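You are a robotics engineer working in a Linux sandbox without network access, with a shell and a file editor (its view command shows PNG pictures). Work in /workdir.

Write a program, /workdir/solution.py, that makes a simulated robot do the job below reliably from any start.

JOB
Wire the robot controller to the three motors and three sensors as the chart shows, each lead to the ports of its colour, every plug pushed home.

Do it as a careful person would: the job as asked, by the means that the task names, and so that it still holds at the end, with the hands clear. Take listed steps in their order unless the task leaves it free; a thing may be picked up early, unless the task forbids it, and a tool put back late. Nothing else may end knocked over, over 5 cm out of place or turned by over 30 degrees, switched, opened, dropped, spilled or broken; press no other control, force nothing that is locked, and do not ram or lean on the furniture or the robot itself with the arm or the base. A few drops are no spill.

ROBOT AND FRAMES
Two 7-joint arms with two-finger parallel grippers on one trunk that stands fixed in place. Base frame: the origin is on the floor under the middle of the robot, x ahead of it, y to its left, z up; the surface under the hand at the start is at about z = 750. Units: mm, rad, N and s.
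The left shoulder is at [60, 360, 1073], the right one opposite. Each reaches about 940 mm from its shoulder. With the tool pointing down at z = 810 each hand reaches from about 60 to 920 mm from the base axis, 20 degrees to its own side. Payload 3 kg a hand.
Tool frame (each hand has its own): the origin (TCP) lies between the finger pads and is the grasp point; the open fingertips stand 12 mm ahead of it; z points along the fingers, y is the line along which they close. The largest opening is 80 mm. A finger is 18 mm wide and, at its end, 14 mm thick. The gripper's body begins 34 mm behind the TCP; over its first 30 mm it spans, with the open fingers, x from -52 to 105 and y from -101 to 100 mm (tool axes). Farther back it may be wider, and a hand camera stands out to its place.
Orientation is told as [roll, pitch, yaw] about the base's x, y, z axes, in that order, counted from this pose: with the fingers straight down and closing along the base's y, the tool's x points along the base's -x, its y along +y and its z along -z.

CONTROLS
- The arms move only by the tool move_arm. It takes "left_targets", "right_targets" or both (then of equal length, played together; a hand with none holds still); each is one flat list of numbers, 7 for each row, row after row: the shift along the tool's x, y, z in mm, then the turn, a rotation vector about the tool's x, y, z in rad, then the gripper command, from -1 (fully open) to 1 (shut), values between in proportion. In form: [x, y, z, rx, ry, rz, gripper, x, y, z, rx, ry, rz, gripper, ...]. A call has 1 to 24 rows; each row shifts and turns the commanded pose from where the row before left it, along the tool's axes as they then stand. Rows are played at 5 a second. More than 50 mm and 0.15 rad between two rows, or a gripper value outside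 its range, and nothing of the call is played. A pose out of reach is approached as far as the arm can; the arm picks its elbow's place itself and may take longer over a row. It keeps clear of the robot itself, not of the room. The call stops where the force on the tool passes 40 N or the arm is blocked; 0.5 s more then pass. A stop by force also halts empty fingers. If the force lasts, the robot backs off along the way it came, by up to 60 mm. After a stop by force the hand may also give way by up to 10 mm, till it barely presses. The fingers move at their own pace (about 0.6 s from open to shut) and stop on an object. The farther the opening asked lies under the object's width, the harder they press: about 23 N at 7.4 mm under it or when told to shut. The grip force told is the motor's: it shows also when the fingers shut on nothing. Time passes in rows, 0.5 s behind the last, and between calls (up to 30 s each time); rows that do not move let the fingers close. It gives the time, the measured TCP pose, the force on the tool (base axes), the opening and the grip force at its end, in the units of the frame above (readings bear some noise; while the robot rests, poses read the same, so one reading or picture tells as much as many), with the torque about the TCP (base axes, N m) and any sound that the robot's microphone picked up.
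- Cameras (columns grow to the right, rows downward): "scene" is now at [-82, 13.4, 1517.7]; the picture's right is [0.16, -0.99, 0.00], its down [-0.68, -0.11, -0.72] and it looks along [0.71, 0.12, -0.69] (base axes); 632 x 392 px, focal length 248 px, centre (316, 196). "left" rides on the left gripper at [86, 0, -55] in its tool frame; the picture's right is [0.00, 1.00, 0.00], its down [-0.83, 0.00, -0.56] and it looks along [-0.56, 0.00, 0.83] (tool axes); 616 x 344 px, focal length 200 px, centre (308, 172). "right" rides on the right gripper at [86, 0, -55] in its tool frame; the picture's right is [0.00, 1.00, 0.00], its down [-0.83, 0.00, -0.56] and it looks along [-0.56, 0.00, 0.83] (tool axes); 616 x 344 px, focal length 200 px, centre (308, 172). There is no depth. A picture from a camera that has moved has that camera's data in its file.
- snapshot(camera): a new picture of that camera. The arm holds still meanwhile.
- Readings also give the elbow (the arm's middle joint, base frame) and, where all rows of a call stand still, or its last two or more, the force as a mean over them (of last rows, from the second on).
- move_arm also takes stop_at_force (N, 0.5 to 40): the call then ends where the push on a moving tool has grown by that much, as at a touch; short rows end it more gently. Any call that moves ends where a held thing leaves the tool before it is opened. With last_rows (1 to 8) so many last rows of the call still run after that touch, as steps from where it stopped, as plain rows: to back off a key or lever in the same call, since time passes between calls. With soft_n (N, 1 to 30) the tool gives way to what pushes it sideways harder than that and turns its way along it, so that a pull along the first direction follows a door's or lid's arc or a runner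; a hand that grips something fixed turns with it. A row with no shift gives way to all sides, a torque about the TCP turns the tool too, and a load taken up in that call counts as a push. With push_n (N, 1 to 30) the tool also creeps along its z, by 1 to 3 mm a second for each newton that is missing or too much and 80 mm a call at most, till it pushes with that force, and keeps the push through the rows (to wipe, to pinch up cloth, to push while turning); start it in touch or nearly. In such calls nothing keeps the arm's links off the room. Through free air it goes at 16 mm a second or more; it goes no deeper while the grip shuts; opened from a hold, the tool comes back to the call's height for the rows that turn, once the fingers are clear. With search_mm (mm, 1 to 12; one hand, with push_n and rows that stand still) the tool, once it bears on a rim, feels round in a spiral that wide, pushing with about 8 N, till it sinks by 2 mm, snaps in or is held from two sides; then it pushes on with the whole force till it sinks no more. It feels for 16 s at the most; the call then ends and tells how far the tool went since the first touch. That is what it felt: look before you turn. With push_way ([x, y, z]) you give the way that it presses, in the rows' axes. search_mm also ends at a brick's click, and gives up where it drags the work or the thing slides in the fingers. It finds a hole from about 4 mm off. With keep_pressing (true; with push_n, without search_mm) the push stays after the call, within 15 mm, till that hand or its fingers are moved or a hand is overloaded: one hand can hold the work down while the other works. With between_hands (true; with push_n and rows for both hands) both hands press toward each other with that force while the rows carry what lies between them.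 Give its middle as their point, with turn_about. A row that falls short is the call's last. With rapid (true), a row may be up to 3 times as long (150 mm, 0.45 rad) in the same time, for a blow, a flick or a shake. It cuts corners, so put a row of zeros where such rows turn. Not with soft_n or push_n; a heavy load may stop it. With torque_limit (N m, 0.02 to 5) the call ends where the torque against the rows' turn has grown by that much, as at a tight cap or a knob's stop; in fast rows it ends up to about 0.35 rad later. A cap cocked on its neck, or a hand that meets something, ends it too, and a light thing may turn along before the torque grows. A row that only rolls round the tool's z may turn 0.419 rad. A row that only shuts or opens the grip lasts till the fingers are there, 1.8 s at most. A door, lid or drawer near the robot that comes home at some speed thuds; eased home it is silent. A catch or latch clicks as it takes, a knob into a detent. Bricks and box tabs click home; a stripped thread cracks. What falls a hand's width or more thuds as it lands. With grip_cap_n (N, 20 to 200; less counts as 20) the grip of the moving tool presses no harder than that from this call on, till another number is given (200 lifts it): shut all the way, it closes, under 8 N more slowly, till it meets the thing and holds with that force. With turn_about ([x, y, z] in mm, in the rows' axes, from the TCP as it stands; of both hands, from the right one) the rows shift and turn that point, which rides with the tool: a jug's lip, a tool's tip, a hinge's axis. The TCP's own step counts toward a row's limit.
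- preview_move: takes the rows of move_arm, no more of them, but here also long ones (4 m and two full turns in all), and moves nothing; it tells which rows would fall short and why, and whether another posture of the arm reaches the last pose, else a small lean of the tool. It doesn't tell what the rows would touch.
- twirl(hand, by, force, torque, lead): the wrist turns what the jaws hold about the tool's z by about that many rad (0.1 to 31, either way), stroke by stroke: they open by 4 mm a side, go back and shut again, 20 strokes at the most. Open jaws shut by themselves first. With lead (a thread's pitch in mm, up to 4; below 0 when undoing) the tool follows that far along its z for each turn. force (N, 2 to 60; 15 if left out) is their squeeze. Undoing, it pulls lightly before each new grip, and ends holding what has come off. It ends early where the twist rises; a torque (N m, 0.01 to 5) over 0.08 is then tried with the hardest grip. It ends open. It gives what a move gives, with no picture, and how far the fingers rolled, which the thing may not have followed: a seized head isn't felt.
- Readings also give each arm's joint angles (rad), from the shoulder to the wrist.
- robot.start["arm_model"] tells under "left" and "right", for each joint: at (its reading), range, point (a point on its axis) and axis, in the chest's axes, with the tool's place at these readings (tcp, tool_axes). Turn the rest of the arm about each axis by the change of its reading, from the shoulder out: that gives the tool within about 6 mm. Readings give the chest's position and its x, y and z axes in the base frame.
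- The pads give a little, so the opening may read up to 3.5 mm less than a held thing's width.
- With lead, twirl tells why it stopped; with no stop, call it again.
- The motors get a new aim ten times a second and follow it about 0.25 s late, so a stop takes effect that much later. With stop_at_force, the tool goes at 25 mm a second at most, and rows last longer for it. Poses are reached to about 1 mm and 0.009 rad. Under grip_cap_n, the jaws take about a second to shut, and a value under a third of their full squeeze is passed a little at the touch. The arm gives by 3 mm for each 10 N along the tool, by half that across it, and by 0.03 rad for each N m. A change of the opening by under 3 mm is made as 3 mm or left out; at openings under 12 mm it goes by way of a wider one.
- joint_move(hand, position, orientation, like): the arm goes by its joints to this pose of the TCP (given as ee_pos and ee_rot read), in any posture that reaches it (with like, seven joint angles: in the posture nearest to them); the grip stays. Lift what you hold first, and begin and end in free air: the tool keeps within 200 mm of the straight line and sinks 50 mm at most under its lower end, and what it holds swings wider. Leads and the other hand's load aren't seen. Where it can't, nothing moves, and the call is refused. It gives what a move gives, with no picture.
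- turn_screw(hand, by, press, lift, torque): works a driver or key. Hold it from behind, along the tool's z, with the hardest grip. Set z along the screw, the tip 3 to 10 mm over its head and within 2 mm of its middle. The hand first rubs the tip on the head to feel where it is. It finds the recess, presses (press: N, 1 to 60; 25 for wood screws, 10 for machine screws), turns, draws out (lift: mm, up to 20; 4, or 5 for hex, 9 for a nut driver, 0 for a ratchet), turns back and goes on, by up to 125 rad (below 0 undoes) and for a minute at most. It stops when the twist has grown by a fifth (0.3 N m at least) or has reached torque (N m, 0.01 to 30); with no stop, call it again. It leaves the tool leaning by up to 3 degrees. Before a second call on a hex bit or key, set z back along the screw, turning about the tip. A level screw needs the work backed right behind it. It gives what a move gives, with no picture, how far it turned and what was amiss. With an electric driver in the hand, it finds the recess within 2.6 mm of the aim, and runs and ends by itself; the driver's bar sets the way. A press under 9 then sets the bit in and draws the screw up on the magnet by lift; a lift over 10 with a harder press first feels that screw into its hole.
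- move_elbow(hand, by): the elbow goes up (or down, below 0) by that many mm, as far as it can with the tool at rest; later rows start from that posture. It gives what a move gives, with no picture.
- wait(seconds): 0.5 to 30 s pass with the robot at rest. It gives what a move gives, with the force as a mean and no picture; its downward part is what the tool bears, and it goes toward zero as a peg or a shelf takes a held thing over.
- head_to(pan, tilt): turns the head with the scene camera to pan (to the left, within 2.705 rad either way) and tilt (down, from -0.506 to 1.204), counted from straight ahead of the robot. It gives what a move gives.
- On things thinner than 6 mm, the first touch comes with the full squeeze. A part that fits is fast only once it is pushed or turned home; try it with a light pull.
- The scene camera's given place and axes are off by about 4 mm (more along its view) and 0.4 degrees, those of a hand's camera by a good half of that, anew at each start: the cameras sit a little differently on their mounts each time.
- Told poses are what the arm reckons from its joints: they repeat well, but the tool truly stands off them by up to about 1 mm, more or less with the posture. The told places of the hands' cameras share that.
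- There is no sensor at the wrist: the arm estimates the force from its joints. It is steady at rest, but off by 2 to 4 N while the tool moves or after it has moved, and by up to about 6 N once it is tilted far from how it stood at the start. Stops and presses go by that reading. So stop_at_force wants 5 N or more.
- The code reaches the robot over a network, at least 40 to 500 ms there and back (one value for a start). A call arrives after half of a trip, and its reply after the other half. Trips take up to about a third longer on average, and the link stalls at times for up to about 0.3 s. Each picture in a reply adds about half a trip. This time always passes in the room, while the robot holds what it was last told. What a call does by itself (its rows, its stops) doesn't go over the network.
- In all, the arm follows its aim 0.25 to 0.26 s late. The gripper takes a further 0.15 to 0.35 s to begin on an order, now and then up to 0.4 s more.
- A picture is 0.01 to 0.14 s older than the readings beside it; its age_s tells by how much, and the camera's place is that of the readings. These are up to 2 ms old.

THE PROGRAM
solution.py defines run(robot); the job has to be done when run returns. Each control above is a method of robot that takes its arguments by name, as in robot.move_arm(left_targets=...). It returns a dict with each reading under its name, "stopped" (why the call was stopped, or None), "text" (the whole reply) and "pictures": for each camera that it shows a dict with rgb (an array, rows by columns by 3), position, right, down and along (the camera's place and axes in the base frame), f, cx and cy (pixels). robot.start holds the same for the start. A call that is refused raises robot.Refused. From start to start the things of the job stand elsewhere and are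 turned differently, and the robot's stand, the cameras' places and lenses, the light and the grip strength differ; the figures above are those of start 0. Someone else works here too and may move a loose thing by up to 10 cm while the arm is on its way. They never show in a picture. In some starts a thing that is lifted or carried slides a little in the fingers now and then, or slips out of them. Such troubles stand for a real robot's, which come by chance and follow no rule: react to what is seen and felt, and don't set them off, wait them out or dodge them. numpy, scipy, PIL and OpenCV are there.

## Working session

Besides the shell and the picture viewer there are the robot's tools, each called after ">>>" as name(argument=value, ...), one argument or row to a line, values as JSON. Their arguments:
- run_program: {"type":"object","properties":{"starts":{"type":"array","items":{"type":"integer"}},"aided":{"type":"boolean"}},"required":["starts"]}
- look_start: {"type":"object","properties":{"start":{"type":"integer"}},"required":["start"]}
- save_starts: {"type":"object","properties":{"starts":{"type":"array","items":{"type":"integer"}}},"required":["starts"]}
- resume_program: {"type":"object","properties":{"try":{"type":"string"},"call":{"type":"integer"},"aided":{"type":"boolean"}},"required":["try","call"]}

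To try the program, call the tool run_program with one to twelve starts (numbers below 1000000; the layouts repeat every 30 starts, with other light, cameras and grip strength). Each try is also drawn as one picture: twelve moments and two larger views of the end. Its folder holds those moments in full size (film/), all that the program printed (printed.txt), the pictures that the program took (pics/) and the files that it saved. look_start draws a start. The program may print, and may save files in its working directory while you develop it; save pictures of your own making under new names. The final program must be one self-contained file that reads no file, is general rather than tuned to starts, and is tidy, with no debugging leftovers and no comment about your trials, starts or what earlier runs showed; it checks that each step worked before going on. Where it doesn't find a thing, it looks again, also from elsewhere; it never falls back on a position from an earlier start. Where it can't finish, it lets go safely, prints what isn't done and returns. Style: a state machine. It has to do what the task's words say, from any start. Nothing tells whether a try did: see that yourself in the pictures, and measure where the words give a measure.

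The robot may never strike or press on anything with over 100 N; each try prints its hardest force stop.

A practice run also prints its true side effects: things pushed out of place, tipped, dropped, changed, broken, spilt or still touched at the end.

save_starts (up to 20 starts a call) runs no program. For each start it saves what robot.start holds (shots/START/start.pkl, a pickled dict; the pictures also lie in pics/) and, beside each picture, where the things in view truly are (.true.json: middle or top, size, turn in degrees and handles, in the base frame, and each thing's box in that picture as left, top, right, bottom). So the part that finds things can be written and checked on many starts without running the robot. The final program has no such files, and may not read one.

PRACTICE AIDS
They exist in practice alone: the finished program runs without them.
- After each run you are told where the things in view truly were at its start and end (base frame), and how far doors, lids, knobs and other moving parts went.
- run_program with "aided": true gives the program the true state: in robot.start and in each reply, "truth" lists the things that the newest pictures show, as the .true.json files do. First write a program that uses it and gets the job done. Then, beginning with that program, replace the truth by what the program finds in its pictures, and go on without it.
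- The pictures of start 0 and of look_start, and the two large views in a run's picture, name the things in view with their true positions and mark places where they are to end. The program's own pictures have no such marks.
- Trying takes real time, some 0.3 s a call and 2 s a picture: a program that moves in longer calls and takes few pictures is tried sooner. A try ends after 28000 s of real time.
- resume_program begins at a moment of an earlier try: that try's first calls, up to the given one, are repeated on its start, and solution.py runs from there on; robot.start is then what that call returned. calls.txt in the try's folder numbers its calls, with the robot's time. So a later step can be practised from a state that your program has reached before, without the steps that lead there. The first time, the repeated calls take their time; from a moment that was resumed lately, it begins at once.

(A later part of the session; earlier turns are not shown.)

```bash
cd /workdir && cat src/a_base.py src/b_pic.py src/c_plug.py
```

```text
"""Wire a robot controller to three motors and three sensors.

Lengths are mm, angles rad, poses 4 x 4 matrices in the base frame. The frame of a plug
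has x toward its nose and y across its wide side; that of a port has x into it and z up.
"""
from collections import namedtuple
from contextlib import suppress
from dataclasses import dataclass
from enum import Enum, auto
from functools import cache
from itertools import product

import cv2
import numpy as np
from scipy.ndimage import gaussian_filter1d, uniform_filter1d
from scipy.spatial.transform import Rotation

COLOURS = ("red", "yellow", "blue")
BENCH_Z = 750.0
PORT_Z = BENCH_Z + 45.4


# ---------------------------------------------------------------- geometry

def frame(position=(0, 0, 0), turn=None):
    pose = np.eye(4)
    pose[:3, 3] = position
    if turn is not None:
        pose[:3, :3] = turn
    return pose


def euler(roll=0.0, pitch=0.0, yaw=0.0):
    return Rotation.from_euler("xyz", [roll, pitch, yaw]).as_matrix()


def twist(step):
    """The pose made of a shift (first three) and a rotation vector (last three)."""
    return frame(step[:3], Rotation.from_rotvec(step[3:]).as_matrix())


def untwist(pose):
    return np.r_[pose[:3, 3], Rotation.from_matrix(pose[:3, :3]).as_rotvec()]


def invert(pose):
    return frame(-pose[:3, :3].T @ pose[:3, 3], pose[:3, :3].T)


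def apply(pose, points):
    return np.asarray(points, float) @ pose[:3, :3].T + pose[:3, 3]


def shifted(pose, shift):
    """The pose moved along the base axes."""
    return frame(shift) @ pose


def distance(pose, other):
    return np.linalg.norm((pose - other)[:3, 3])


def angles(pose):
    """Roll, pitch and yaw."""
    return Rotation.from_matrix(pose[:3, :3]).as_euler("xyz")


def direction(yaw):
    return np.stack([np.cos(yaw), np.sin(yaw), np.zeros_like(yaw)], axis=-1)


def ramp(value, low, high):
    return np.clip((value - low) / (high - low), 0.0, 1.0)


def box(xs, ys, zs):
    return np.array(list(product(xs, ys, zs)), float)


FINGERS_DOWN = np.diag([-1.0, 1.0, -1.0])


def hand_pose(position, yaw=0.0, lean=0.0):
    """A tool pose whose fingers lean forward from straight down."""
    return frame(position, euler(0, -lean, yaw) @ FINGERS_DOWN)


# ---------------------------------------------------------------- pictures

MOUNT = frame([85.6, 0, -54.8], np.array([[0, 1, 0], [-0.8275, 0, -0.5615], [-0.5615, 0, 0.8275]]).T)
BENCH_RGB = np.array([0.6, 1.0, 0.85])


def likeness(rgb, tint):
    """From 0 to 1: how much balanced pixels look like that tint (a colour, bench, lead, metal or black)."""
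    r, g, b = rgb[..., 0], rgb[..., 1], rgb[..., 2]
    top = np.maximum(np.maximum(r, g), b)
    scale = top + 0.1
    if tint == "red":
        return ramp((r - np.maximum(g, b)) / scale, 0.12, 0.4)
    if tint == "yellow":
        return ramp(np.minimum(g - b, 2.5 * (r - 0.8 * g)) / scale, 0.2, 0.45) * ramp(g / scale, 0.45, 0.6)
    if tint == "blue":
        return ramp(np.minimum(b - g, 2.5 * (g - r)) / scale, 0.08, 0.3)
    if tint == "bench":
        return ramp(np.minimum(g - r, 4 * (g - 0.9 * b)) / scale, 0.12, 0.25) * ramp((g - b) / scale, 0.35, 0.25)
    if tint == "lead":
        return np.max([likeness(rgb, colour) for colour in COLOURS], axis=0)
    if tint == "metal":
        return 1 - np.maximum(likeness(rgb, "lead"), likeness(rgb, "bench"))
    spread = (top - np.minimum(np.minimum(r, g), b)) / scale
    return ramp(top, 0.85, 0.55) * ramp(spread, 0.36, 0.22)


def finger_parts(opening):
    """Convex pieces of the two fingers, in the tool frame."""
    parts = []
    for side in (-1, 1):
        def span(near, far):
            return side * (opening / 2 + near), side * (opening / 2 + far)
        waist, knee = box((-9, 9), span(10, 16), [-7]), box((-10.5, 10.5), span(14, 28), [-24])
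        parts += [box((-9, 9), span(0, 15), (-7, 12)), np.vstack([waist, knee]),
                  np.vstack([knee, box((-11, 11), span(13, 28), [-40])])]
    return parts


class Picture:
    """A picture of a hand's camera, its colours balanced on the bench top."""

    def __init__(self, shot, mount, opening):
        told = frame(shot["position"], np.array([shot["right"], shot["down"], shot["along"]], float).T)
        self.tool = told @ invert(MOUNT)
        self.opening = opening
        self.focal = shot["f"]
        self.centre = np.array([shot["cx"], shot["cy"]]) - 0.5
        rgb = np.asarray(shot["rgb"], np.float32)[..., :3]
        r, g, b = rgb[..., 0], rgb[..., 1], rgb[..., 2]
        green = (g > 1.25 * r) & (g > 0.98 * b) & (g > 30)
        bench = np.median(rgb[green], axis=0) if green.sum() > 500 else 125 * BENCH_RGB
        self.rgb = rgb * (BENCH_RGB / bench).astype(np.float32)
        self.maps = {}
        self.set_mount(mount)

    def set_mount(self, mount):
        self.pose = self.tool @ mount
        self.view = invert(self.pose)
        self.place = self.pose[:3, 3]
        hidden = np.zeros(self.rgb.shape[:2], np.uint8)
        for part in finger_parts(self.opening) + [box((-2, 19), (-100, 100), [-42, -50])]:
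            corners = self.project(apply(self.tool, part))
            cv2.fillConvexPoly(hidden, cv2.convexHull(np.round(corners).astype(np.int32)), 1)
        self.hidden = cv2.dilate(hidden, np.ones((5, 5), np.uint8))

    def project(self, points):
        local = apply(self.view, points)
        return self.centre + self.focal * local[..., :2] / np.maximum(local[..., 2:], 1.0)

    @staticmethod
    def read(image, pixels):
        flat = np.asarray(pixels, np.float32).reshape(-1, 2)
        grid = np.pad(flat, ((0, 256 - len(flat) % 256), (0, 0))).reshape(-1, 256, 2)
        values = cv2.remap(image, grid, None, cv2.INTER_LINEAR, borderMode=cv2.BORDER_REPLICATE)
        return values.reshape((-1,) + image.shape[2:])[:len(flat)].reshape(pixels.shape[:-1] + image.shape[2:])

    def tint(self, name):
        if name not in self.maps:
            self.maps[name] = likeness(self.rgb, name).astype(np.float32)
        return self.maps[name]

    def shows(self, points):
        """Which points lie in the picture and are not behind the hand."""
        pixels = self.project(points)
        size = np.array(self.rgb.shape[1::-1])
        inside = np.all((pixels > 2) & (pixels < size - 3), axis=-1)
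        local = apply(invert(self.tool), points)
        between = (np.abs(local[..., 1]) < self.opening / 2 + 1.5) & (local[..., 2] > -15) & (local[..., 0] > -60)
        return inside & (between | (self.read(self.hidden, pixels) == 0))

    def amount(self, name, points):
        return self.read(self.tint(name), self.project(points))


# ---------------------------------------------------------------- fitting shapes to edges

Part = namedtuple("Part", "points tint")
Fit = namedtuple("Fit", "pose support")
STEP_PX = 0.5
CONTRAST = {"red": (1, -1, 0), "yellow": (0, 1, -1), "blue": (-1, 0, 1)}


def hull_of(picture, points):
    """Indices and pixels of the outline's corners, and the outward normal of each side."""
    pixels = picture.project(points)
    order = cv2.convexHull(pixels.astype(np.float32), returnPoints=False).ravel()
    corners = pixels[order]
    sides = np.roll(corners, -1, axis=0) - corners
    lengths = np.maximum(np.linalg.norm(sides, axis=1), 1e-9)
    return order, corners, np.c_[sides[:, 1], -sides[:, 0]] / lengths[:, None], lengths


def depth_inside(hull, pixels):
    _, corners, normals, _ = hull
    return -np.max(np.einsum("nkc,kc->nk", pixels[:, None] - corners, normals), axis=1)


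def outline(shape, pose, picture):
    """For each tinted part: visible points of its outline (shape frame) and their normals."""
    hulls = [hull_of(picture, apply(pose, part.points)) for part in shape]
    eye = apply(invert(pose), picture.place)
    gaps = [max(part.points[:, 0].min() - eye[0], eye[0] - part.points[:, 0].max()) for part in shape]
    for part, (order, _, normals, lengths), gap in zip(shape, hulls, gaps):
        if part.tint is None:
            continue
        ends = np.r_[0, np.cumsum(lengths)]
        along = np.linspace(0, ends[-1], int(np.clip(ends[-1] / 1.5, 12, 90)), endpoint=False)
        side = np.searchsorted(ends, along, "right") - 1
        share = ((along - ends[side]) / lengths[side])[:, None]
        points = part.points[order[side]] * (1 - share) + part.points[np.roll(order, -1)[side]] * share
        world = apply(pose, points)
        keep = picture.shows(world)
        for hull, other_gap in zip(hulls, gaps):
            if other_gap < gap:
                keep &= depth_inside(hull, picture.project(world)) < -0.7
        if keep.any():
            yield points[keep], normals[side][keep], part.tint


def find_edges(picture, pixels, normals, tint, reach):
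    """How far along each normal the tint ends (px), and how clearly."""
    offsets = np.arange(-reach - 3, reach + 3.01, STEP_PX)
    profile = picture.read(picture.rgb, pixels[:, None] + offsets[:, None] * normals[:, None])
    change = gaussian_filter1d(profile, 1.3, axis=1, order=1)
    slope = np.maximum(-change @ CONTRAST[tint], 0) if tint in CONTRAST else np.linalg.norm(change, axis=2)
    inside = uniform_filter1d(likeness(profile, tint), 3, axis=1)
    drop = np.roll(inside, 4, axis=1) - np.roll(inside, -4, axis=1)
    peak = (slope >= np.roll(slope, 1, axis=1)) & (slope > np.roll(slope, -1, axis=1)) & (np.abs(offsets) <= reach)
    score = peak * np.maximum(drop, 0) * np.sqrt(slope / slope.max(axis=1, keepdims=True).clip(1e-6))
    best = np.argmax(score * (1 - 0.4 * (offsets / (reach + 3)) ** 2), axis=1)
    rows = np.arange(len(pixels))
    before, at, after = (slope[rows, (best + k) % len(offsets)] for k in (-1, 0, 1))
    fine = 0.5 * (before - after) / np.minimum(before - 2 * at + after, -1e-9)
    return offsets[best] + STEP_PX * np.clip(fine, -1, 1), ramp(score[rows, best], 0.15, 0.5)


def fit(shape, start, pictures, spread, reaches=(5, 4, 3, 2, 2), trace=outline, prior=None):
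    """Refine a shape's pose on the edges in the pictures.

    spread: how far the pose may lie off the prior, along and about the shape's own axes.
    The support of the result is the share of its outline that lies on an edge.
    """
    pose, support = start, 0.0
    back = invert(start if prior is None else prior)
    stiffness = np.diag(1 / np.square(spread, dtype=float))
    for reach in reaches:
        slopes, misses, weights = [], [], []
        for picture in pictures:
            for points, normals, tint in trace(shape, pose, picture):
                world = apply(pose, points)
                miss, weight = find_edges(picture, picture.project(world), normals, tint, reach)
                local = apply(picture.view, world)
                pull = np.c_[normals, -np.sum(normals * local[:, :2], axis=1) / local[:, 2]]
                pull = (pull * picture.focal / local[:, 2:]) @ (picture.view @ pose)[:3, :3]
                slopes.append(np.c_[pull, np.cross(points, pull)])
                misses.append(miss)
                weights.append(weight)
        if not slopes:
            return Fit(pose, 0.0)
        slope, miss, weight = np.vstack(slopes), np.concatenate(misses), np.concatenate(weights)
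        step, off = np.zeros(6), untwist(back @ pose)
        for width in np.linspace(reach, reach / 4, 5):
            trust = weight / (1 + ((miss - slope @ step) / width) ** 2) ** 2
            step = np.linalg.solve(slope.T @ (slope * trust[:, None]) + stiffness,
                                   slope.T @ (trust * miss) - stiffness @ off)
        pose = pose @ twist(step)
        support = float(np.mean(weight * (np.abs(miss - slope @ step) < 1.0)))
    return Fit(pose, support)


# ---------------------------------------------------------------- the hand cameras' true mounts

PAD_EDGES = np.array([[[-9.68, 0.52, -4.64], [-9.81, 7.41, -4.75]], [[-8.5, 7.95, -5.78], [8.5, 7.97, -5.79]],
                      [[8.94, 9.41, -6.49], [8.73, 9.38, 11.0]], [[8.34, 8.83, 10.23], [7.67, 1.51, 10.58]]])


def pad_outline(_, pose, picture):
    """The straight edges of the black finger pads, in the tool frame."""
    for side, (first, last) in product((-1, 1), PAD_EDGES):
        points = (np.linspace(first, last, 14)[2:-2] + [0, picture.opening / 2, 0]) * [1, side, 1]
        pixels = picture.project(apply(pose, points))
        along = (pixels[-1] - pixels[0]) / np.linalg.norm(pixels[-1] - pixels[0])
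        yield points, np.tile(side * np.array([-along[1], along[0]]), (len(points), 1)), "black"


def find_mount(picture):
    """The camera's pose on the hand, from where the finger pads show."""
    tries = [fit(None, picture.tool @ frame(MOUNT[:3, :3] @ [right, down, 0]), [picture],
                 [3, 3, 3, 0.004, 0.004, 0.004], (8, 6, 4, 3, 2, 2), pad_outline, picture.tool)
             for right, down in product((-3, 0, 3), repeat=2)]
    best = max(tries, key=lambda result: result.support)
    return Fit(invert(best.pose) @ picture.pose, best.support)




# ---------------------------------------------------------------- plugs

KINDS = ("motor", "sensor")
PLUG_Z = BENCH_Z + 7.5
NOSE = 25.5
WIDTH = {"motor": 18.0, "sensor": 15.0}
BODY = {"motor": (-12.5, 15.5), "sensor": (-13.0, 5.2)}
HEADINGS = np.linspace(0, 2 * np.pi, 30, endpoint=False)
SURE_SCORE = 0.38
Plug = namedtuple("Plug", "kind colour pose score")


def turned(*sections):
    """Points of a round part, from (place along the axis, radius) pairs."""
    around = np.linspace(0, 2 * np.pi, 20, endpoint=False)
    return np.array([[x, radius * np.cos(a), radius * np.sin(a)] for x, radius in sections for a in around])


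def squared(*sections):
    """Points of a square part, from (place along the axis, width, height, chamfer) sections."""
    return np.vstack([box([x], (cut_y - wide / 2, wide / 2 - cut_y), (cut_z - high / 2, high / 2 - cut_z))
                      for x, wide, high, chamfer in sections for cut_y, cut_z in ((0, chamfer), (chamfer, 0))])


def plug_shape(kind, colour):
    """Cable end, black boot, coloured body and nose."""
    back, front = BODY[kind]
    tail = [Part(turned((back - 26, 2.5), (back - 12, 2.5)), None), Part(turned((back - 12, 3), (back, 4.7)), "black")]
    if kind == "motor":
        body = squared((back, 14.6, 11.6, 0.6), (back + 1.7, 18, 15, 1.6), (front - 0.8, 18, 15, 1.6), (front, 16.4, 13.4, 1.1))
        return tail + [Part(body, colour), Part(squared((front, 11.5, 7.5, 0.5), (NOSE, 11.5, 7.5, 0.5)), "black")]
    return tail + [Part(turned((back, 5.7), (back + 2.1, 7.5), (front, 7.5)), colour),
                   Part(turned((front, 7.5), (15.2, 7.5)), "metal"), Part(turned((15.2, 4.5), (NOSE, 4.5)), "metal")]


def rough_score(picture, kind, colour, poses):
    """How well lying plugs at these poses agree with the picture, judged on a few points. Other leads may cover some."""
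    def mean(tint, points, doubt=0.5):
        image = picture.tint(tint) + doubt * (picture.tint("lead") - picture.tint(colour))
        pixels = picture.project(points @ poses[:, :3, :3].transpose(0, 2, 1) + poses[:, None, :3, 3])
        return picture.read(image, pixels).mean(axis=1)

    back, front = BODY[kind]
    side = WIDTH[kind] / 2
    body = mean(colour, box(np.linspace(back + 2, front - 2, 5), (3 - side, 0, side - 3), [3]))
    beside = mean(colour, box(np.linspace(back, front, 4), (-side - 4, side + 4), [0]), 0)
    boot = mean("black", box((-21, -18, -15.5), [0], [1]))
    cable = mean(colour, box((-28, -32, -36), [0], [0]))
    ahead = box((front + 5, front + 8), (-3, 0, 3), [3])
    nose = mean("black" if kind == "motor" else "metal", ahead) - mean(colour, ahead, 0)
    return 3 * body - beside + boot + cable + 0.7 * nose


def fill(picture, shape, pose, colour):
    """The share of the parts' visible area that has their tint, more than made up for where other leads
    hide it, since they hide edges too. None when little of the body shows."""
    hulls = [hull_of(picture, apply(pose, part.points)) for part in shape]
    shares = []
    for part, hull in zip(shape, hulls):
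        low, high = part.points.min(axis=0), part.points.max(axis=0)
        points = apply(pose, box(*(np.linspace(a, b, 7)[1:-1] for a, b in zip(low, high))))
        pixels = picture.project(points)
        keep = picture.shows(points) & (depth_inside(hull, pixels) > 0.7)
        if part.tint in COLOURS and keep.mean() < 0.4:
            return None
        for other in hulls:
            if other is not hull:
                keep &= depth_inside(other, pixels) < 0
        if part.tint and keep.sum() >= 6:
            covered = picture.amount("lead", points[keep]).mean() - picture.amount(colour, points[keep]).mean()
            found = picture.amount(part.tint, points[keep]).mean() / (1 - 0.85 * min(covered, 0.5)) ** 2
            shares += [found] * (3 if part.tint in COLOURS else 1)
    return float(np.mean(shares)) if shares else None


def fit_plug(kind, colour, start, pictures, spread, reaches=(4, 3, 2, 2)):
    shape = plug_shape(kind, colour)
    pose, support = fit(shape, start, pictures, spread, reaches)
    fills = [share for share in (fill(picture, shape, pose, colour) for picture in pictures) if share is not None]
    return Plug(kind, colour, pose, support * np.mean(fills) if fills else 0.0)


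def thick_spots(picture, colour, window, least=0.7):
    """Places at plug height where the colour is too broad for a cable."""
    (near, far), (right, left) = window
    grid = np.stack(np.meshgrid(np.arange(near, far, 2.0), np.arange(right, left, 2.0), [PLUG_Z], indexing="ij"), -1)[:, :, 0]
    away = np.linalg.norm(grid - picture.place, axis=-1)
    seen = picture.shows(grid) & (away < 3.2 * (picture.place[2] - PLUG_Z))
    broad = cv2.GaussianBlur(picture.amount(colour, grid) * seen, None, 2.2)
    peaks = (broad > least) & (broad >= cv2.dilate(broad, np.ones((7, 7), np.uint8)))
    return grid[peaks]


def distinct(plugs, least):
    """The plugs of at least that score, and of those at one place only the best."""
    kept = []
    for plug in sorted(plugs, key=lambda plug: -plug.score):
        if plug.score > least and all(distance(plug.pose, other.pose) > 13 for other in kept):
            kept.append(plug)
    return kept


def every_pose(places, turns):
    poses = np.repeat([frame(turn=turn) for turn in turns], len(places), axis=0)
    poses[:, :3, 3] = np.tile(places, (len(turns), 1))
    return poses


def find_plugs(picture, window):
    """The plugs that lie on the bench within the window (x range, y range)."""
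    turns = [euler(yaw=yaw) for yaw in HEADINGS]
    found = []
    for colour in COLOURS:
        for spot in thick_spots(picture, colour, window):
            poses = every_pose(spot + box((-6, -3, 0, 3, 6), (-6, -3, 0, 3, 6), [0]), turns)
            for kind in KINDS:
                scores = rough_score(picture, kind, colour, poses)
                if scores.max() > 3.4:
                    found.append(fit_plug(kind, colour, poses[scores.argmax()], [picture], [4, 4, 1.5, 0.1, 0.05, 0.2]))
    return distinct(found, 0.2)


def nearest_views(pictures, pose, count=3):
    """The pictures that show a plug at this pose from nearest by."""
    axis = apply(pose, box((-20, -10, 0, 10), [0], [0]))
    showing = [picture for picture in pictures if picture.shows(axis).all()]
    return sorted(showing, key=lambda picture: np.linalg.norm(picture.place - pose[:3, 3]))[:count]


def settle_plug(kind, colour, start, views):
    """Fit a plug to several pictures. A square one may lie rolled, though flat is likelier."""
    tries = []
    for roll in (0, 0.5, -0.5, np.pi / 2) if kind == "motor" else (0,):
        tries.append(fit_plug(kind, colour, start @ frame(turn=euler(roll)), views, [4, 4, 3, 0.15, 0.15, 0.15]))
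        if tries[0].score > 0.62:
            break
    return max(tries, key=lambda result: result.score + 0.05 * (result is tries[0]))


def sight_line(picture, place, rises):
    """The points at these heights over a place that the picture shows in the same spot."""
    return place + np.outer(rises, (picture.place - place) / (picture.place - place)[2])


def gather_plugs(pictures, window):
    """The loose plugs found in any of the pictures; the other pictures tell how high each lies."""
    found = [(plug, picture) for picture in pictures for plug in find_plugs(picture, window)]
    plugs, tried = [], []
    for plug, picture in sorted(found, key=lambda pair: -pair[0].score):
        if not any(other[:2] == plug[:2] and distance(other.pose, plug.pose) < 8 for other in tried):
            tried.append(plug)
            views = nearest_views(pictures, plug.pose)
            poses = np.array([frame(place, plug.pose[:3, :3]) for place in sight_line(picture, plug.pose[:3, 3], range(0, 42, 3))])
            scores = sum((rough_score(view, *plug[:2], poses) for view in views), -0.02 * np.arange(len(poses)))
            plugs.append(settle_plug(*plug[:2], poses[scores.argmax()], views))
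    return distinct(plugs, 0.25)


def hunt_plugs(kind, colour, pictures, window, known):
    """A slow search, away from the known plugs, for plugs that lie tilted or half hidden."""
    turns = [euler(0, pitch, yaw) for yaw in HEADINGS for pitch in (0, 0.3, -0.3)]
    taken, plugs = [plug.pose[:3, 3] for plug in known], []
    for picture in pictures:
        for spot in thick_spots(picture, colour, window, 0.6):
            line = sight_line(picture, spot, range(0, 25, 4))
            if all(np.linalg.norm(line - place, axis=1).min() > 12 for place in taken):
                poses = every_pose((line[:, None] + box((-4, 0, 4), (-4, 0, 4), [0])).reshape(-1, 3), turns)
                views = nearest_views(pictures, frame(spot), 4) or [picture]
                scores = np.mean([rough_score(view, kind, colour, poses) for view in views], axis=0)
                taken.append(poses[scores.argmax(), :3, 3])
                if scores.max() > 2.8:
                    plugs.append(settle_plug(kind, colour, poses[scores.argmax()], views))
    return plugs
```

```bash
cd /workdir && cat src/d_rig.py src/d_z_map.py src/e_arm.py
```

```text
# ---------------------------------------------------------------- the controller, motors and sensors

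LABEL_RISE = 23.2
HOME = 16.0
PANEL = 0.8
OUTLINE_BIAS = {"red": 0.35, "yellow": -0.2, "blue": 0.1, "motor": 0.0, "sensor": 0.55}


@dataclass(eq=False)
class Port:
    kind: str
    colour: str
    pose: np.ndarray
    on_controller: bool
    filled: bool = False
    home: bool = False
    presses: int = 0

    def seat(self, short=0.0):
        """The pose of a plug that is that far short of home."""
        return self.pose @ frame([-HOME - short, 0, 0])

    def check(self, pictures, doubt):
        """See whether a plug is in it, and whether that is still home. doubt: how far these pictures may mislead."""
        short = plug_in_port(self, pictures)
        self.filled = short is not None
        self.home = self.filled and self.home and -2 - doubt < short < 0.9 + 0.2 * self.presses + doubt

    def __str__(self):
        return f"{self.colour} {self.kind} lead at the {'controller' if self.on_controller else self.kind}"


def label_shape(colour):
    return [Part(box([0], (-11, 11), (LABEL_RISE - 7.5, LABEL_RISE + 7.5)), colour)]


def label_spots(pictures, colour):
    """Places of ports whose label would explain a patch of this colour in the pictures."""
    xs, ys = np.arange(560.0, 960.0, 4.0), np.arange(-700.0, 700.0, 2.0)
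    heights = PORT_Z + LABEL_RISE + np.array([-11.5, -4.5, 0, 4.5, 11.5])
    grid = np.stack(np.meshgrid(xs, ys, heights, indexing="ij"), -1)
    total, views = 0.0, 0.0
    for picture in pictures:
        amount = picture.amount(colour, grid)
        band, border = amount[..., 1:4].mean(axis=-1), amount[..., [0, 4]].mean(axis=-1)
        inside = np.mean([np.roll(band, k, axis=1) for k in (-4, -3, 3, 4)], axis=0)
        beside = np.mean([np.roll(band, k, axis=1) for k in (-8, 8)], axis=0)
        offset = grid[:, :, 2] - picture.place
        seen = picture.shows(grid[:, :, 2]) & (np.abs(offset[..., 1]) < 1.1 * offset[..., 0])
        seen = uniform_filter1d(seen.astype(float), 13, axis=1) > 0.99
        total = total + seen * (inside - beside - uniform_filter1d(border, 9, axis=1))
        views = views + seen
    response = cv2.GaussianBlur((total / (views + 0.3)).astype(np.float32), None, 1.0)
    peaks = (response > 0.25) & (response >= cv2.dilate(response, np.ones((15, 15), np.uint8)))
    return [(response[i, j], np.array([xs[i], ys[j], PORT_Z])) for i, j in zip(*np.nonzero(peaks))]


def squareness(pictures, pose):
    """How much darker the corners of a square hole at this port are than its surroundings."""
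    shares = []
    for picture in pictures:
        def light(points):
            return picture.read(picture.rgb, picture.project(apply(pose, points))).mean()

        if picture.shows(apply(pose, box([0], (-9, 9), (-7, 7)))).all():
            shares.append((light(box([0], (-3, 3), (-5.5, 5.5))) - light(box([0], (-5.3, 5.3), (-2, 2))))
                          / light(box([0], (-9, 9), (-7, 7))))
    return np.mean(shares) if shares else 0.0


def find_ports(pictures):
    """The twelve ports from left to right, or None unless all are found."""
    spots = {colour: label_spots(pictures, colour) for colour in COLOURS}

    def along_line(x, slope):
        near = {colour: [spot for spot in spots[colour] if abs(spot[1][0] - x - slope * spot[1][1]) < 14] for colour in COLOURS}
        return [(colour, *spot) for colour in COLOURS for spot in sorted(near[colour], key=lambda s: -s[0])[:4]]

    row = max((along_line(x, slope) for x in np.arange(560, 960, 5) for slope in np.linspace(-0.2, 0.2, 11)),
              key=lambda labels: sum(response for _, response, _ in labels))
    if len(row) < 12:
        return None
    row.sort(key=lambda label: -label[2][1])
    colours, places = [label[0] for label in row], np.array([label[2] for label in row])
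    if any(set(colours[first:first + 3]) != set(COLOURS) for first in (0, 3, 6, 9)):
        return None
    for spread in ([5, 3, 0.5], [0.3, 2, 0.5]):
        slope, x = np.polyfit(places[:, 1], places[:, 0], 1)
        starts = [frame([x + slope * y, y, PORT_Z], euler(yaw=-np.arctan(slope))) for y in places[:, 1]]
        poses = [fit(label_shape(colour), start, pictures, spread + [1e-4] * 3, (4, 3, 2)).pose
                 for colour, start in zip(colours, starts)]
        places = np.array([pose[:3, 3] for pose in poses])
    square = np.array([squareness(pictures, pose) for pose in poses])
    kinds = KINDS if square[:6].sum() > square[6:].sum() else KINDS[::-1]
    return [Port(kinds[index // 6], colour, pose, 3 <= index < 9) for index, (colour, pose) in enumerate(zip(colours, poses))]


def plug_in_port(port, pictures):
    """How far short of home a plug sits in the port, judged against the port's label; None if it is empty."""
    views = nearest_views(pictures, port.seat())
    plug = max((fit_plug(port.kind, port.colour, port.seat(short), views, [3, 2, 1, 0.01, 0.05, 0.05]) for short in (0, 6)),
               key=lambda plug: plug.score)
    if plug.score < 0.2:
        return None
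    label = fit(label_shape(port.colour), port.pose, views, [2, 2, 1, 1e-4, 1e-4, 1e-4], (4, 3, 2))
    return -HOME - apply(invert(label.pose), plug.pose[:3, 3])[0] + OUTLINE_BIAS[port.colour] + OUTLINE_BIAS[port.kind] + PANEL * port.on_controller


# ---------------------------------------------------------------- the bench as last seen

CELL = 2.0
LEVELS = BENCH_Z + np.arange(2.5, 52, 3.0)
TRACE_STEP = 6.0


def paint(image, pixels, value):
    """Fill the convex outline of the pixels."""
    cv2.fillConvexPoly(image, cv2.convexHull(np.round(pixels * 8).astype(np.int32)), value, shift=3)


def cable_tints(picture, plugs, panel):
    """A picture's cable colours, and for each pixel the height below which it can't tell of a cable."""
    red, yellow, blue = map(picture.tint, COLOURS)
    tints = cv2.dilate(np.dstack([red * (yellow < 0.2), yellow, blue]), np.ones((2, 2), np.uint8))
    shade = np.zeros(picture.hidden.shape, np.float32)
    things = [([panel], "blue", np.inf)]
    for plug in plugs:
        parts = [apply(plug.pose, part.points) for part in plug_shape(plug.kind, plug.colour)[1:]]
        things.append((parts, plug.colour, plug.pose[2, 3] + 4))
    for parts, colour, height in things:
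        mask = np.zeros_like(picture.hidden)
        for points in parts:
            paint(mask, picture.project(points), 1)
        mask = cv2.dilate(mask, np.ones((5, 5), np.uint8)) > 0
        tints[mask, COLOURS.index(colour)] = 0
        shade[mask] = np.minimum(height, LEVELS[-1] + 1)
    return tints, shade


def in_port(plug, ports):
    return any(distance(plug.pose, port.seat(3)) < 13 for port in ports)


class Scene:
    """The loose plugs and, carved out of several pictures, a map from above of each colour's cables."""

    def __init__(self, pictures, ports):
        face = np.mean([port.pose[0, 3] for port in ports])
        ys = [picture.place[1] for picture in pictures]
        window = (face - 400, face - 8), (min(ys) - 170, max(ys) + 170)
        self.corner = np.array(window)[:, 0]
        seated = [Plug(port.kind, port.colour, port.seat(), 1.0) for port in ports if port.filled]
        found = gather_plugs(pictures, window)
        sure = seated + [plug for plug in found if plug.score > SURE_SCORE and not in_port(plug, ports)]
        for lead in product(KINDS, COLOURS):
            if sum(plug[:2] == lead for plug in sure) < 2:
                found += hunt_plugs(*lead, pictures, window, sure)
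        self.loose = [plug for plug in distinct(found, 0.2) if not in_port(plug, ports)]
        self.plugs = self.loose + seated
        panel = np.vstack([apply(port.pose, box([0], (-28, 28), (-42, 42))) for port in ports if port.on_controller])
        self.cables = self.carve(pictures, window, panel)

    def carve(self, pictures, window, panel):
        """For each colour and cell: the height at which a cable runs there; 0 where there is none."""
        cells = np.stack(np.meshgrid(*(np.arange(low, high, CELL) for low, high in window), [0.0], indexing="ij"), -1)[:, :, 0]
        pictures = [(picture, *cable_tints(picture, self.plugs, panel)) for picture in sorted(pictures, key=lambda picture: picture.place[0])]
        heights, number = np.zeros((2, len(COLOURS), *cells.shape[:2]), np.float32)
        for level in LEVELS:
            points = cells.reshape(-1, 3) + [0, 0, level]
            views, votes = np.zeros(len(points)), np.zeros((len(points), len(COLOURS)))
            for picture, tints, shade in pictures:
                pixels = picture.project(points)
                tinted = picture.read(tints, pixels + 0.5) > 0.35
                telling = picture.shows(points) & (level > picture.read(shade, pixels))
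                keep = ~telling | tinted.any(axis=1)
                points, views, votes = points[keep], (views + telling)[keep], (votes + tinted * telling[:, None])[keep]
            found, colours = np.nonzero((votes >= 2) & (votes > 0.5 * views[:, None]))
            index = (colours, *np.round(self.cells(points[found])).astype(int).T)
            heights[index] += level - BENCH_Z
            number[index] += 1
        return dict(zip(COLOURS, heights / np.maximum(number, 1)))

    def cells(self, points):
        return (points[..., :2] - self.corner) / CELL

    def read(self, layer, points):
        return Picture.read(layer, self.cells(points)[..., ::-1])

    def trace(self, plug):
        """Points along a plug's cable, from its boot on, for as far as it can be followed."""
        own = cv2.GaussianBlur(np.sign(self.cables[plug.colour]), None, 1.2)
        crossing = 0.4 * cv2.GaussianBlur(np.sign(sum(self.cables.values())), None, 1.2)
        ground = np.maximum(np.minimum(own, 0.8), crossing)
        paths = apply(plug.pose, [[[BODY[plug.kind][0] - 12, 0, 0]]])
        yaws, scores, bends = np.array([angles(plug.pose)[2] + np.pi]), np.zeros(1), np.linspace(-0.36, 0.36, 7)
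        for _ in range(32):
            yaws = (yaws[:, None] + bends).ravel()
            paths = np.repeat(paths, len(bends), axis=0)
            paths = np.concatenate([paths, paths[:, -1:] + TRACE_STEP * direction(yaws)[:, None]], axis=1)
            scores = (scores[:, None] - 2 * bends ** 2).ravel() + self.read(ground, paths[:, -1])
            best = np.argsort(-scores)[:150]
            paths, yaws, scores = paths[best], yaws[best], scores[best]
        return paths[0, :np.argmax(np.cumsum(self.read(own, paths[0]) - 0.15)) + 1]

    def obstacles(self, plug, path):
        """A map of the heights of all but this plug and the stretch of its cable along the path."""
        layer = self.cables[plug.colour].copy()
        line = np.vstack([apply(plug.pose, [NOSE, 0, 0]), path])
        cv2.polylines(layer, [np.round(self.cells(line)[:, ::-1]).astype(np.int32)], False, 0, 7)
        paint(layer, self.cells(apply(plug.pose, box((-26, 30), (-13, 13), [0])))[:, ::-1], 0)
        layer = np.max([layer] + [self.cables[colour] for colour in COLOURS if colour != plug.colour], axis=0)
        for other in self.plugs:
            if other is not plug:
                for part in plug_shape(other.kind, other.colour)[1:]:
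                    paint(layer, self.cells(apply(other.pose, part.points))[:, ::-1], other.pose[2, 3] + 5 - BENCH_Z)
        return layer


# ---------------------------------------------------------------- arms

SHOULDER = np.array([60.0, 360.0, 1073.0])
SHUT, WIDE = 0.0, 80.0
UPRIGHT = [0.0, -0.4, 0.0, 2.3, 0.0, 1.2, 0.0]


class Arm:
    """One arm with its gripper and camera."""

    def __init__(self, robot, side):
        self.robot, self.side = robot, side
        self.sign = 1 if side == "left" else -1
        self.mount = MOUNT
        self.parked = False
        self.heard = ""
        self.pops = 0
        self.read(robot.start)
        self.asked = WIDE

    def read(self, reply):
        self.pose = frame(reply[f"{self.side}_ee_pos"], euler(*reply[f"{self.side}_ee_rot"]) @ FINGERS_DOWN)
        self.force = np.array(reply[f"{self.side}_contact_force"], float)
        self.opening = reply[f"{self.side}_width"]
        self.joints = np.array(reply[f"{self.side}_joint angles"], float)
        self.stopped = reply["stopped"]
        self.listen(reply)

    def listen(self, reply):
        sounds = " ".join(line for line in reply["text"].splitlines() if line.startswith("heard"))
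        self.heard += sounds
        self.pops += sounds.count("pop")

    def take_pops(self):
        """How many plugs were heard to pop out of their ports since this was last asked."""
        pops, self.pops = self.pops, 0
        return pops

    def margin(self, pose):
        """How far the wrist would stay within the arm's reach."""
        reach = pose[:3, 3] - 207 * pose[:3, 2] - SHOULDER * [1, self.sign, 1]
        along = reach @ pose[:3, 2]
        return 719 - np.hypot(along, np.sqrt(reach @ reach - along ** 2) - 88)

    def play(self, rows, **options):
        self.heard = ""
        for first in range(0, len(rows), 24):
            targets = [float(value) for row in rows[first:first + 24] for value in (*row, 1 - min(self.asked, WIDE) / 40)]
            self.read(self.robot.move_arm(**{f"{self.side}_targets": targets}, **options))
            if self.stopped:
                return False
        return True

    def move(self, *poses, opening=None, step=45.0, touch=None):
        """Go straight through the poses; True if nothing stopped the hand. touch: the force that stops it."""
        self.asked = self.asked if opening is None else opening
        self.parked = False
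        rows, here = [], self.pose
        for pose in poses:
            shift, turn = (pose - here)[:3, 3], untwist(invert(here) @ pose)[3:]
            count = int(max(1, np.ceil(np.linalg.norm(shift) / step), np.ceil(np.linalg.norm(turn) / min(0.12, 0.015 * step))))
            for done in range(count):
                axes = here[:3, :3] @ Rotation.from_rotvec(turn * done / count).as_matrix()
                rows.append(np.r_[shift @ axes, turn] / count)
            here = pose
        return self.play(rows, **({} if touch is None else {"stop_at_force": touch}))

    def grip(self, opening):
        self.asked = opening
        self.play([np.zeros(6)] * 2)

    def above(self, height):
        """The present pose, raised to that height if it is lower."""
        return shifted(self.pose, [0, 0, max(0.0, height - self.pose[2, 3])])

    def look(self):
        reply = self.robot.snapshot(camera=self.side)
        self.listen(reply)
        return Picture(reply["pictures"][self.side], self.mount, self.opening)

    def park(self):
        if not self.parked:
            self.move(self.above(BENCH_Z + 170), hand_pose([450, 480 * self.sign, BENCH_Z + 280]))
            self.parked = True

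    def unwind(self):
        """Set an elbow upright that has drifted round, before a joint comes to its end."""
        if abs(self.joints[2]) > 1.3:
            self.park()
            with suppress(self.robot.Refused):
                self.read(self.robot.joint_move(hand=self.side, position=self.pose[:3, 3].tolist(), orientation=[0.0] * 3, like=UPRIGHT))
```

```bash
cd /workdir && cat src/f_plan.py
```

```text
# ---------------------------------------------------------------- ways to take a plug

RIG_HEIGHT = 100.0
LEG = 220.0
FLOOR = BENCH_Z + 1.2
OVER_CABLES = BENCH_Z + 5.6
TRACK_STEP = 3.0
FLAT = np.radians(3)
MOST_YAW = 2.1
MOST_CLEARINGS = 3
SIDESTEPS = (0, 14, -14, 22, -22, 30, -30, 40, -40)
HAND_HULL = np.vstack([box(np.linspace(-20, 20, 9), np.linspace(-100, 100, 41), [-34]),
                       box((-52, -40, -28), (-15, 0, 15), [-47])])

# The fingers land at way[0], slide on to way[-1], shut, and draw the plug back by retreat.
# Then the hand lays it down at goal or, where there is no goal, takes it to the port.
Plan = namedtuple("Plan", "cost plug port arm opening way retreat goal")


def resting(plug):
    """The pose in which the jaws will hold a plug: unrolled, and flat if it lies on the bench."""
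    (x, y, z), (_, pitch, yaw) = plug.pose[:3, 3], angles(plug.pose)
    if z < PLUG_Z + 2.5:
        z, pitch = PLUG_Z, 0.0
    return frame([x, y, z], euler(0, pitch, yaw))


def grasp_pose(point, floor, yaw, lean):
    """The hand over a point, its fingertips at the height of floor."""
    return hand_pose([point[0], point[1], floor + 9 * np.sin(lean) + 12 * np.cos(lean)], yaw, lean)


def heading(hand):
    """The yaw of what the hand would hold."""
    return np.arctan2(-hand[0, 1], hand[1, 1])


def gripped(pose, hand):
    """Where a plug at this pose lies once the jaws have shut on it: midway between them and square to them."""
    ahead, offset = direction(heading(hand)), (pose - hand)[:3, 3]
    return frame(hand[:3, 3] + (offset @ ahead) * ahead + [0, 0, offset[2]], euler(0, angles(pose)[1], heading(hand)))


def left_at(seat, places, yaws):
    """Where plugs come to rest whose other ends are wired at a seat: the stiff lead pushes them on till they are out from before it."""
    lines = (places - seat)[:, None] + np.arange(0, 400, 4.0)[:, None] * direction(yaws)[:, None]
    free = (np.abs(lines[..., 1]) > 40 - 0.6 * lines[..., 0]) | (lines[..., 0] > -25)
    rests = lines[np.arange(len(lines)), free.argmax(axis=1)]
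    return seat + rests * np.minimum(1, 260 / np.linalg.norm(rests, axis=1, keepdims=True))


def rig_clearance(pose, opening, ports, with_plugs=True):
    """The least gap between the hand and the rig with the plugs that are in it."""
    to_rig = invert(min(ports, key=lambda port: distance(port.pose, pose)).pose)
    points = apply(to_rig @ pose, np.vstack([HAND_HULL] + finger_parts(opening)))
    left, right = (apply(to_rig, port.pose[:3, 3])[1] for port in (ports[0], ports[-1]))
    gap = np.max([-points[:, 0], points[:, 1] - left - 40, right - 40 - points[:, 1],
                  points[:, 2] + PORT_Z - BENCH_Z - RIG_HEIGHT], axis=0).min()
    for port in ports:
        if port.filled and with_plugs and distance(port.pose, pose) < 170:
            offset = points - apply(to_rig, port.pose[:3, 3])
            for length, radius in ((29, 10), (45, 4)):
                nearest = np.clip(offset[:, :1], -length, 0) * [1, 0, 0]
                gap = min(gap, np.linalg.norm(offset - nearest, axis=1).min() - radius)
    return gap


class Planner:
    """The ways to get one loose plug nearer to its port.

    The track is a line from ahead of the nose through the plug and on along its cable. The fingers
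    land astride it where there is room, or beside it and step over it, and then slide along it.
    Both push other leads out of the way.
    """

    def __init__(self, scene, plug, port, ports, arms, earlier):
        self.scene, self.plug, self.port, self.ports, self.arms = scene, plug, port, ports, arms
        self.earlier = [plan for plan in earlier if plan.port is port]
        self.mate = next(other for other in ports if other is not port and (other.kind, other.colour) == plug[:2])
        self.side = np.sign((port.pose - self.mate.pose)[1, 3])
        self.pose = resting(plug)
        self.place, self.yaw, self.width = self.pose[:3, 3], angles(self.pose)[2], WIDTH[plug.kind]
        self.middle = np.mean([other.pose[1, 3] for other in ports])
        self.wing = np.sign((port.pose + self.mate.pose)[1, 3] / 2 - self.middle)
        self.outward, self.away = self.from_middle(self.pose), port.pose[0, 3] - self.place[0]
        self.span = max(self.from_middle(port.pose), self.from_middle(self.mate.pose))
        self.bend = self.place - LEG * direction(self.yaw)
        self.aim = None
        self.path = scene.trace(plug)
        self.heights = scene.obstacles(plug, self.path)
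        line = np.vstack([apply(self.pose, [[60, 0, 0], [0, 0, 0]]), self.path])
        line = np.vstack([line, line[-1] + 90 * (line[-1] - line[-2]) / np.linalg.norm(line[-1] - line[-2])])
        lengths = np.r_[0, np.cumsum(np.linalg.norm(np.diff(line, axis=0), axis=1))] - 60
        self.backs = np.arange(-45, max(lengths[-2] - 9, 75), TRACK_STEP)
        ahead, self.track, behind = (np.transpose([np.interp(self.backs + k, lengths, axis) for axis in line.T]) for k in (-12, 0, 12))
        self.yaws = np.unwrap(np.arctan2(*(ahead - behind).T[1::-1]))
        self.tops = self.track[:, 2] + np.interp(self.backs, (24, 27, 42, 72), (9.5, 5, 4, 1))
        self.landings, self.places = cache(self.landings), cache(self.places)

    def from_middle(self, pose):
        """How far a pose lies from the rig's middle, toward the side of this lead's motor or sensor."""
        return self.wing * (pose[1, 3] - self.middle)

    def set_aim(self, outward):
        """Have the plug swung about the lead's bend till it is that far outward, neither at the rig's foot nor near the bench's edge."""
        y, face = np.clip(self.middle + self.wing * outward, -590, 590), self.port.pose[0, 3]
        x = self.bend[0] + np.sqrt(max(LEG ** 2 - (y - self.bend[1]) ** 2, 0))
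        if sum(plan.goal is not None for plan in self.earlier) < MOST_CLEARINGS:
            self.aim = np.array([np.clip(x, face - 190, face - 100), y, self.place[2]])

    def crowding(self, points, yaws, opening, floor, ceiling=np.inf, margin=0.0):
        """How much is in the fingers' way at these points, between two heights: about 1 for a cable across one finger."""
        side = opening / 2 + 15 + margin
        ahead, aside, _ = box(np.arange(-9 - margin, 12.1 + margin, 1.5), np.linspace(-side, side, int(side / 0.75)), [0]).T[..., None]
        spots = points[:, None] + ahead * direction(yaws)[..., None, :] + aside * direction(yaws + np.pi / 2)[..., None, :]
        share = self.scene.read(np.sign(self.heights), spots).T
        height = BENCH_Z + self.scene.read(self.heights, spots).T / np.maximum(share, 1e-3)
        share = share * ramp(height - floor, -1.5, 1.5) * ramp(ceiling - height, -3, 3)
        return np.where(np.abs(aside[:, 0]) < opening / 2, 2.0, 1.0) @ share / 45

    def landings(self, opening, floor):
        """For each sidestep and each point of the track: how hard it is to get the fingers astride it there."""
        beneath = self.crowding(self.track, self.yaws, opening, floor, self.tops + 3)
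        return np.array([self.crowding(self.track + side * direction(self.yaws + np.pi / 2), self.yaws, opening, self.tops)
                         + beneath + 0.1 + 0.003 * abs(side) if side else self.crowding(self.track, self.yaws, opening, floor)
                         for side in SIDESTEPS])

    def dragging(self, point, shifts):
        """How far the fingers would drag other leads, on each of these shifts from a point."""
        lengths = np.linalg.norm(shifts, axis=1)
        along = shifts / np.maximum(lengths, 1)[:, None]
        ahead, aside, _ = box(np.arange(15, 210, 2.0), np.linspace(-18, 18, 7), [0]).T[..., None]
        spots = point + ahead[..., None] * along + aside[..., None] * np.cross([0, 0, 1], along)
        met = self.scene.read(np.sign(self.heights), spots) * np.maximum(lengths + 18 - ahead, 0)
        return met.sum(axis=0) / 28

    def repeats(self, points, end, moving):
        """How often the fingers have landed (end 0) or shut (end -1) at these points of the bench or the lead, for a move or not."""
        def near(pose):
            return np.linalg.norm((points - pose[:3, 3])[..., :2], axis=-1) < 15

        return sum(np.maximum(near(plan.way[end]), 0.5 * near(self.pose @ invert(resting(plan.plug)) @ plan.way[end]))
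                   for plan in self.earlier if (plan.goal is not None) == moving)

    def strain(self, arm, *poses):
        """How ill the arm is suited to these poses."""
        margin = min(arm.margin(pose) for pose in poses)
        across = max(-arm.sign * pose[1, 3] for pose in poses)
        tries = sum(plan.arm is arm for plan in self.earlier)
        return np.inf if margin < 6 else 0.3 * ramp(margin, 40, 6) + 0.4 * ramp(across, 0, 300) + 0.05 * min(tries, 4)

    def clear(self, opening, *poses):
        return all(rig_clearance(pose, opening, self.ports) > 3 for pose in poses)

    def approach(self, index, floor, yaw, lean, moving):
        """The best (cost, opening, way, retreat) for fingers that are to shut at that index of the track, or None."""
        grip = grasp_pose(self.track[index], floor, yaw, lean)
        swept, length = np.cumsum(self.landings(self.width + 8, FLOOR)[0]), np.abs(self.backs - self.backs[index])
        slide = 0.2 + 0.01 * np.abs(swept - swept[index]) + 0.003 * length + 0.02 * np.maximum(length - 60, 0)
        toward_edge = ramp(self.away + 2 * length, 270, 330) * (not self.mate.filled)
        slide += (0.2 + 3 * toward_edge) * (self.backs < 0)
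        thickness = np.where((self.backs > -37) & (self.backs < 28), self.width, 11.0)
        skew = abs(np.sin(yaw - self.yaws[index]))
        thickness[index] += 20 * skew
        openings = (16, self.width + 5, self.width + 8, self.width + 12, self.width + 18)
        costs = np.array([np.where(length > 0, 2.5 * self.landings(opening, FLOOR) + slide, 2.5 * self.landings(opening, floor))
                          + np.interp(opening - thickness, (4.9, 5, 12, 30), (99, 0.14, 0, 0.1)) for opening in openings])
        costs += 0.3 * self.repeats(self.track, 0, moving)
        half_turns = np.pi * np.round((yaw - self.yaws[index]) / np.pi)
        above = self.scene.read(self.heights, self.track[:, None] + np.outer((-6, 0, 6), direction(self.yaw + np.pi / 2))).max(axis=1) > 7
        for choice, tilt in product(np.argsort(costs, axis=None)[:200], (FLAT, lean)):
            wide, step, start = np.unravel_index(choice, costs.shape)
            stops = range(start, index, 4 if start < index else -4)
            way = [grasp_pose(self.track[k], FLOOR, self.yaws[k] + half_turns, tilt) for k in stops] + [grip]
            if step:
                over = shifted(way[0], [0, 0, self.tops[start] - (FLOOR if stops else floor)])
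                way = [shifted(over, SIDESTEPS[step] * direction(self.yaws[start] + np.pi / 2)), over] + way
            if self.clear(max(openings[wide], self.width + 8) if way[1:] else openings[wide], *way[-2:], way[0]):
                riding = self.backs[above & (self.backs > -NOSE - 6) & (self.backs < (0 if step else self.backs[start] + 10))]
                retreat = np.clip(riding.max() + NOSE + 12, 20, 70) if riding.size and not moving else 0.0
                cost = costs.flat[choice] + 0.004 * retreat + 0.3 * (tilt > FLAT) + skew + 0.6 * self.repeats(self.track[index], -1, moving)
                return cost, openings[wide], way, retreat * -direction(self.yaw)
        return None

    def direct(self):
        """Plans that take the plug by its body to the port."""
        if abs(self.yaw) > MOST_YAW or self.plug.kind == "motor" and abs(np.sin(angles(self.plug.pose)[0])) > 0.65:
            return
        for index, high in product(np.flatnonzero((self.backs >= 3) & (self.backs <= 9)), range(1 + (self.plug.kind == "motor"))):
            floor = max(self.track[index, 2] - 6.3, OVER_CABLES if high else FLOOR)
            options = []
            for skew in (0.0, 0.15, 0.3, 0.45):
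                yaw = self.yaw - np.sign(self.yaw) * min(skew, abs(self.yaw))
                for lean in np.radians([13, 18, 22, 25]):
                    grip = grasp_pose(self.track[index], floor, yaw, lean)
                    pushed = self.port.seat() @ invert(gripped(self.pose, grip)) @ grip
                    if self.clear(self.width + 5 + 20 * skew, grip) and rig_clearance(pushed, self.width, self.ports, False) > 3:
                        options += [(self.strain(arm, grip, shifted(pushed, [6, 0, 0])) + abs(lean - 0.31), yaw, lean, arm) for arm in self.arms]
                if any(option[0] < np.inf for option in options):
                    break
            cost, yaw, lean, arm = min(options, key=lambda option: option[0], default=(np.inf, None, None, None))
            found = cost < np.inf and self.approach(index, floor, yaw, lean, False)
            if found:
                yield Plan(cost + found[0] + 0.02 * (self.backs[index] - 3) + 0.3 * high, self.plug, self.port, arm, *found[1:], None)

    def places(self):
        """Shifts and turns of the plug on the bench, and how badly it would lie after each.

        A lead that is wired at one end keeps its bend in front of that port; its free leg swings about the bend.
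        """
        shifts = np.vstack([far * direction(np.linspace(0, 2 * np.pi, 24, endpoint=False)) for far in range(30, 196, 15)])
        if self.aim is not None:
            shifts = self.aim - self.place + box(range(-45, 31, 15), range(-16, 25, 8), [0]) * [1, self.wing, 1]
        seat, rests = self.mate.seat()[:3, 3], self.place + shifts
        ahead, aside, _ = (rests - seat).T
        if self.mate.filled:
            yaws = np.arctan2(aside, ahead + LEG)
            rests = left_at(seat, rests, yaws + 0.2 * self.side)
            costs = 2.5 * ramp(self.side * aside, 30, -10) + 4 * ramp(np.hypot(ahead, aside), 260, 380) + 0.6 * ramp(np.abs(yaws), 1.0, 1.6)
        elif self.aim is not None:
            yaws = np.clip(np.arctan2(*(rests - self.bend).T[1::-1]), -0.9, 0.9)
            costs = np.linalg.norm((rests - self.aim) * [0.015, 0.04, 0], axis=1)
        else:
            yaws = np.full(len(shifts), np.clip(self.yaw, -0.9, 0.9))
            costs = 0.5 * ramp(self.side * shifts @ direction(self.yaw + np.pi / 2), 30, 0)
        turns = np.clip(yaws - self.yaw, -1.2, 1.2)
        costs += 4.5 * ramp(seat[0] - rests[:, 0], 115, 15) * (self.aim is None) + 3 * ramp(-ahead, 180, 260) + 0.002 * np.linalg.norm(shifts, axis=1)
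        costs += sum(self.crowding(rests, self.yaw + turns, self.width + 12, FLOOR, margin=margin) / 4 for margin in (0, 6, 14))
        pushed = grasp_pose(self.port.seat(-3)[:3, 3], PORT_Z - 6.3, 0.0, 0.38)
        able = [arm for arm in self.arms if arm.margin(pushed) > 6] or self.arms
        grips = [grasp_pose(rest, FLOOR, self.yaw + turn, 0.38) for rest, turn in zip(rests, turns)]
        return shifts, turns, costs + [4 * ramp(max(arm.margin(grip) for arm in able), 30, -90) for grip in grips]

    def motion(self, point, slack):
        """The best (cost, motion) for fingers that hold the lead at a point, with that much cable between them and the plug.

        Such a cable can pull the plug along, but the longer it is the less it can push it sideways.
        """
        shifts, turns, costs = self.places()
        offset = (point - self.place) * [1, 1, 0]
        pulls = shifts + Rotation.from_rotvec(np.outer(turns, [0, 0, 1])).apply(offset) - offset - 0.3 * slack * direction(self.yaw + turns)
        back = offset / max(np.linalg.norm(offset), 1)
        sway = np.linalg.norm(shifts - np.outer(np.maximum(shifts @ back, 0), back), axis=1)
        costs = costs + sway * slack ** 2 / 6e5 + 0.008 * slack + 0.02 * self.dragging(point, pulls)
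        best = costs.argmin()
        return costs[best], frame(point + pulls[best], euler(yaw=turns[best])) @ frame(-point)

    def moves(self):
        """Plans that take the plug, or its cable as near to it as may be, and lay it down in a better place."""
        for index in np.flatnonzero((self.backs == 6) | (self.backs >= 24) & (self.backs % 12 == 0)):
            point, slack = self.track[index], max(self.backs[index] - 24, 0)
            trouble, motion = self.motion(point, slack)
            floor = max(point[2] - 6.3, FLOOR) if slack < 30 else BENCH_Z + 0.7
            options = []
            for lean, skew in product((FLAT, 0.3), (0, -0.4, 0.4)):
                yaw = (self.yaws[index] + np.pi / 2) % np.pi - np.pi / 2 + skew
                grip = grasp_pose(point, floor, yaw, lean)
                if self.clear(self.width + 5, grip, motion @ grip):
                    options += [(self.strain(arm, grip, motion @ grip) + abs(skew) / 2 + lean * slack / 30, yaw, lean, arm) for arm in self.arms]
            cost, yaw, lean, arm = min(options, key=lambda option: option[0], default=(np.inf, None, None, None))
            found = cost < np.inf and self.approach(index, floor, yaw, lean, True)
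            if found:
                yield Plan(1.5 + 0.7 * trouble + cost + found[0], self.plug, self.port, arm, *found[1:], motion @ found[2][-1])

    def best(self):
        """The cheapest plan, or None."""
        plans = list(self.direct()) if self.aim is None else []
        if all(plan.cost > 1.5 for plan in plans):
            plans += self.moves()
        return min(plans, key=lambda plan: plan.cost, default=None)


# ---------------------------------------------------------------- the order of the plugs

def clear_loop(first, later):
    """Give aims farther outward to the plugs of later leads that would come to lie under or in the first lead's loop."""
    free = first.span + 25
    for planner in later:
        if planner.outward + 0.2 * max(planner.away - 70, 0) < free:
            planner.set_aim(free + 20)
            free += 48


def agenda(planners):
    """The plugs, each with a rank: the lower, the sooner it should be seen to.

    Leads are wired one by one from the rig's middle outward, once their loops have room. The first end
    is the one whose port is farther from the other plug, which the stiff lead would else push against the rig.
    """
    planners = sorted(planners, key=lambda planner: not planner.port.on_controller)
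    leads = [[planner for planner in planners if planner.plug[:2] == lead] for lead in product(KINDS, COLOURS)]
    leads = sorted(filter(None, leads), key=lambda ends: (not ends[0].mate.filled, min(end.outward for end in ends)))
    for first, *_ in leads[:1]:
        if not any(port.filled and first.from_middle(port.pose) > first.span - 20 for port in first.ports):
            clear_loop(first, [end for ends in leads[1:] for end in ends if end.wing == first.wing and not end.mate.filled])
    clearing = [end for ends in leads for end in ends if end.aim is not None][::-1]
    ranks = [(3 * index, planner) for index, planner in enumerate(clearing)]
    for index, ends in enumerate(leads):
        costs = [6 * ramp(other.side * (other.place[1] - end.port.pose[1, 3]), 140, 40) for end, other in zip(ends, ends[::-1])]
        ranks += [(3 * len(clearing) + 6 * index + 4 + cost - min(costs), end) for cost, end in zip(costs, ends) if end.aim is None]
    return ranks
```

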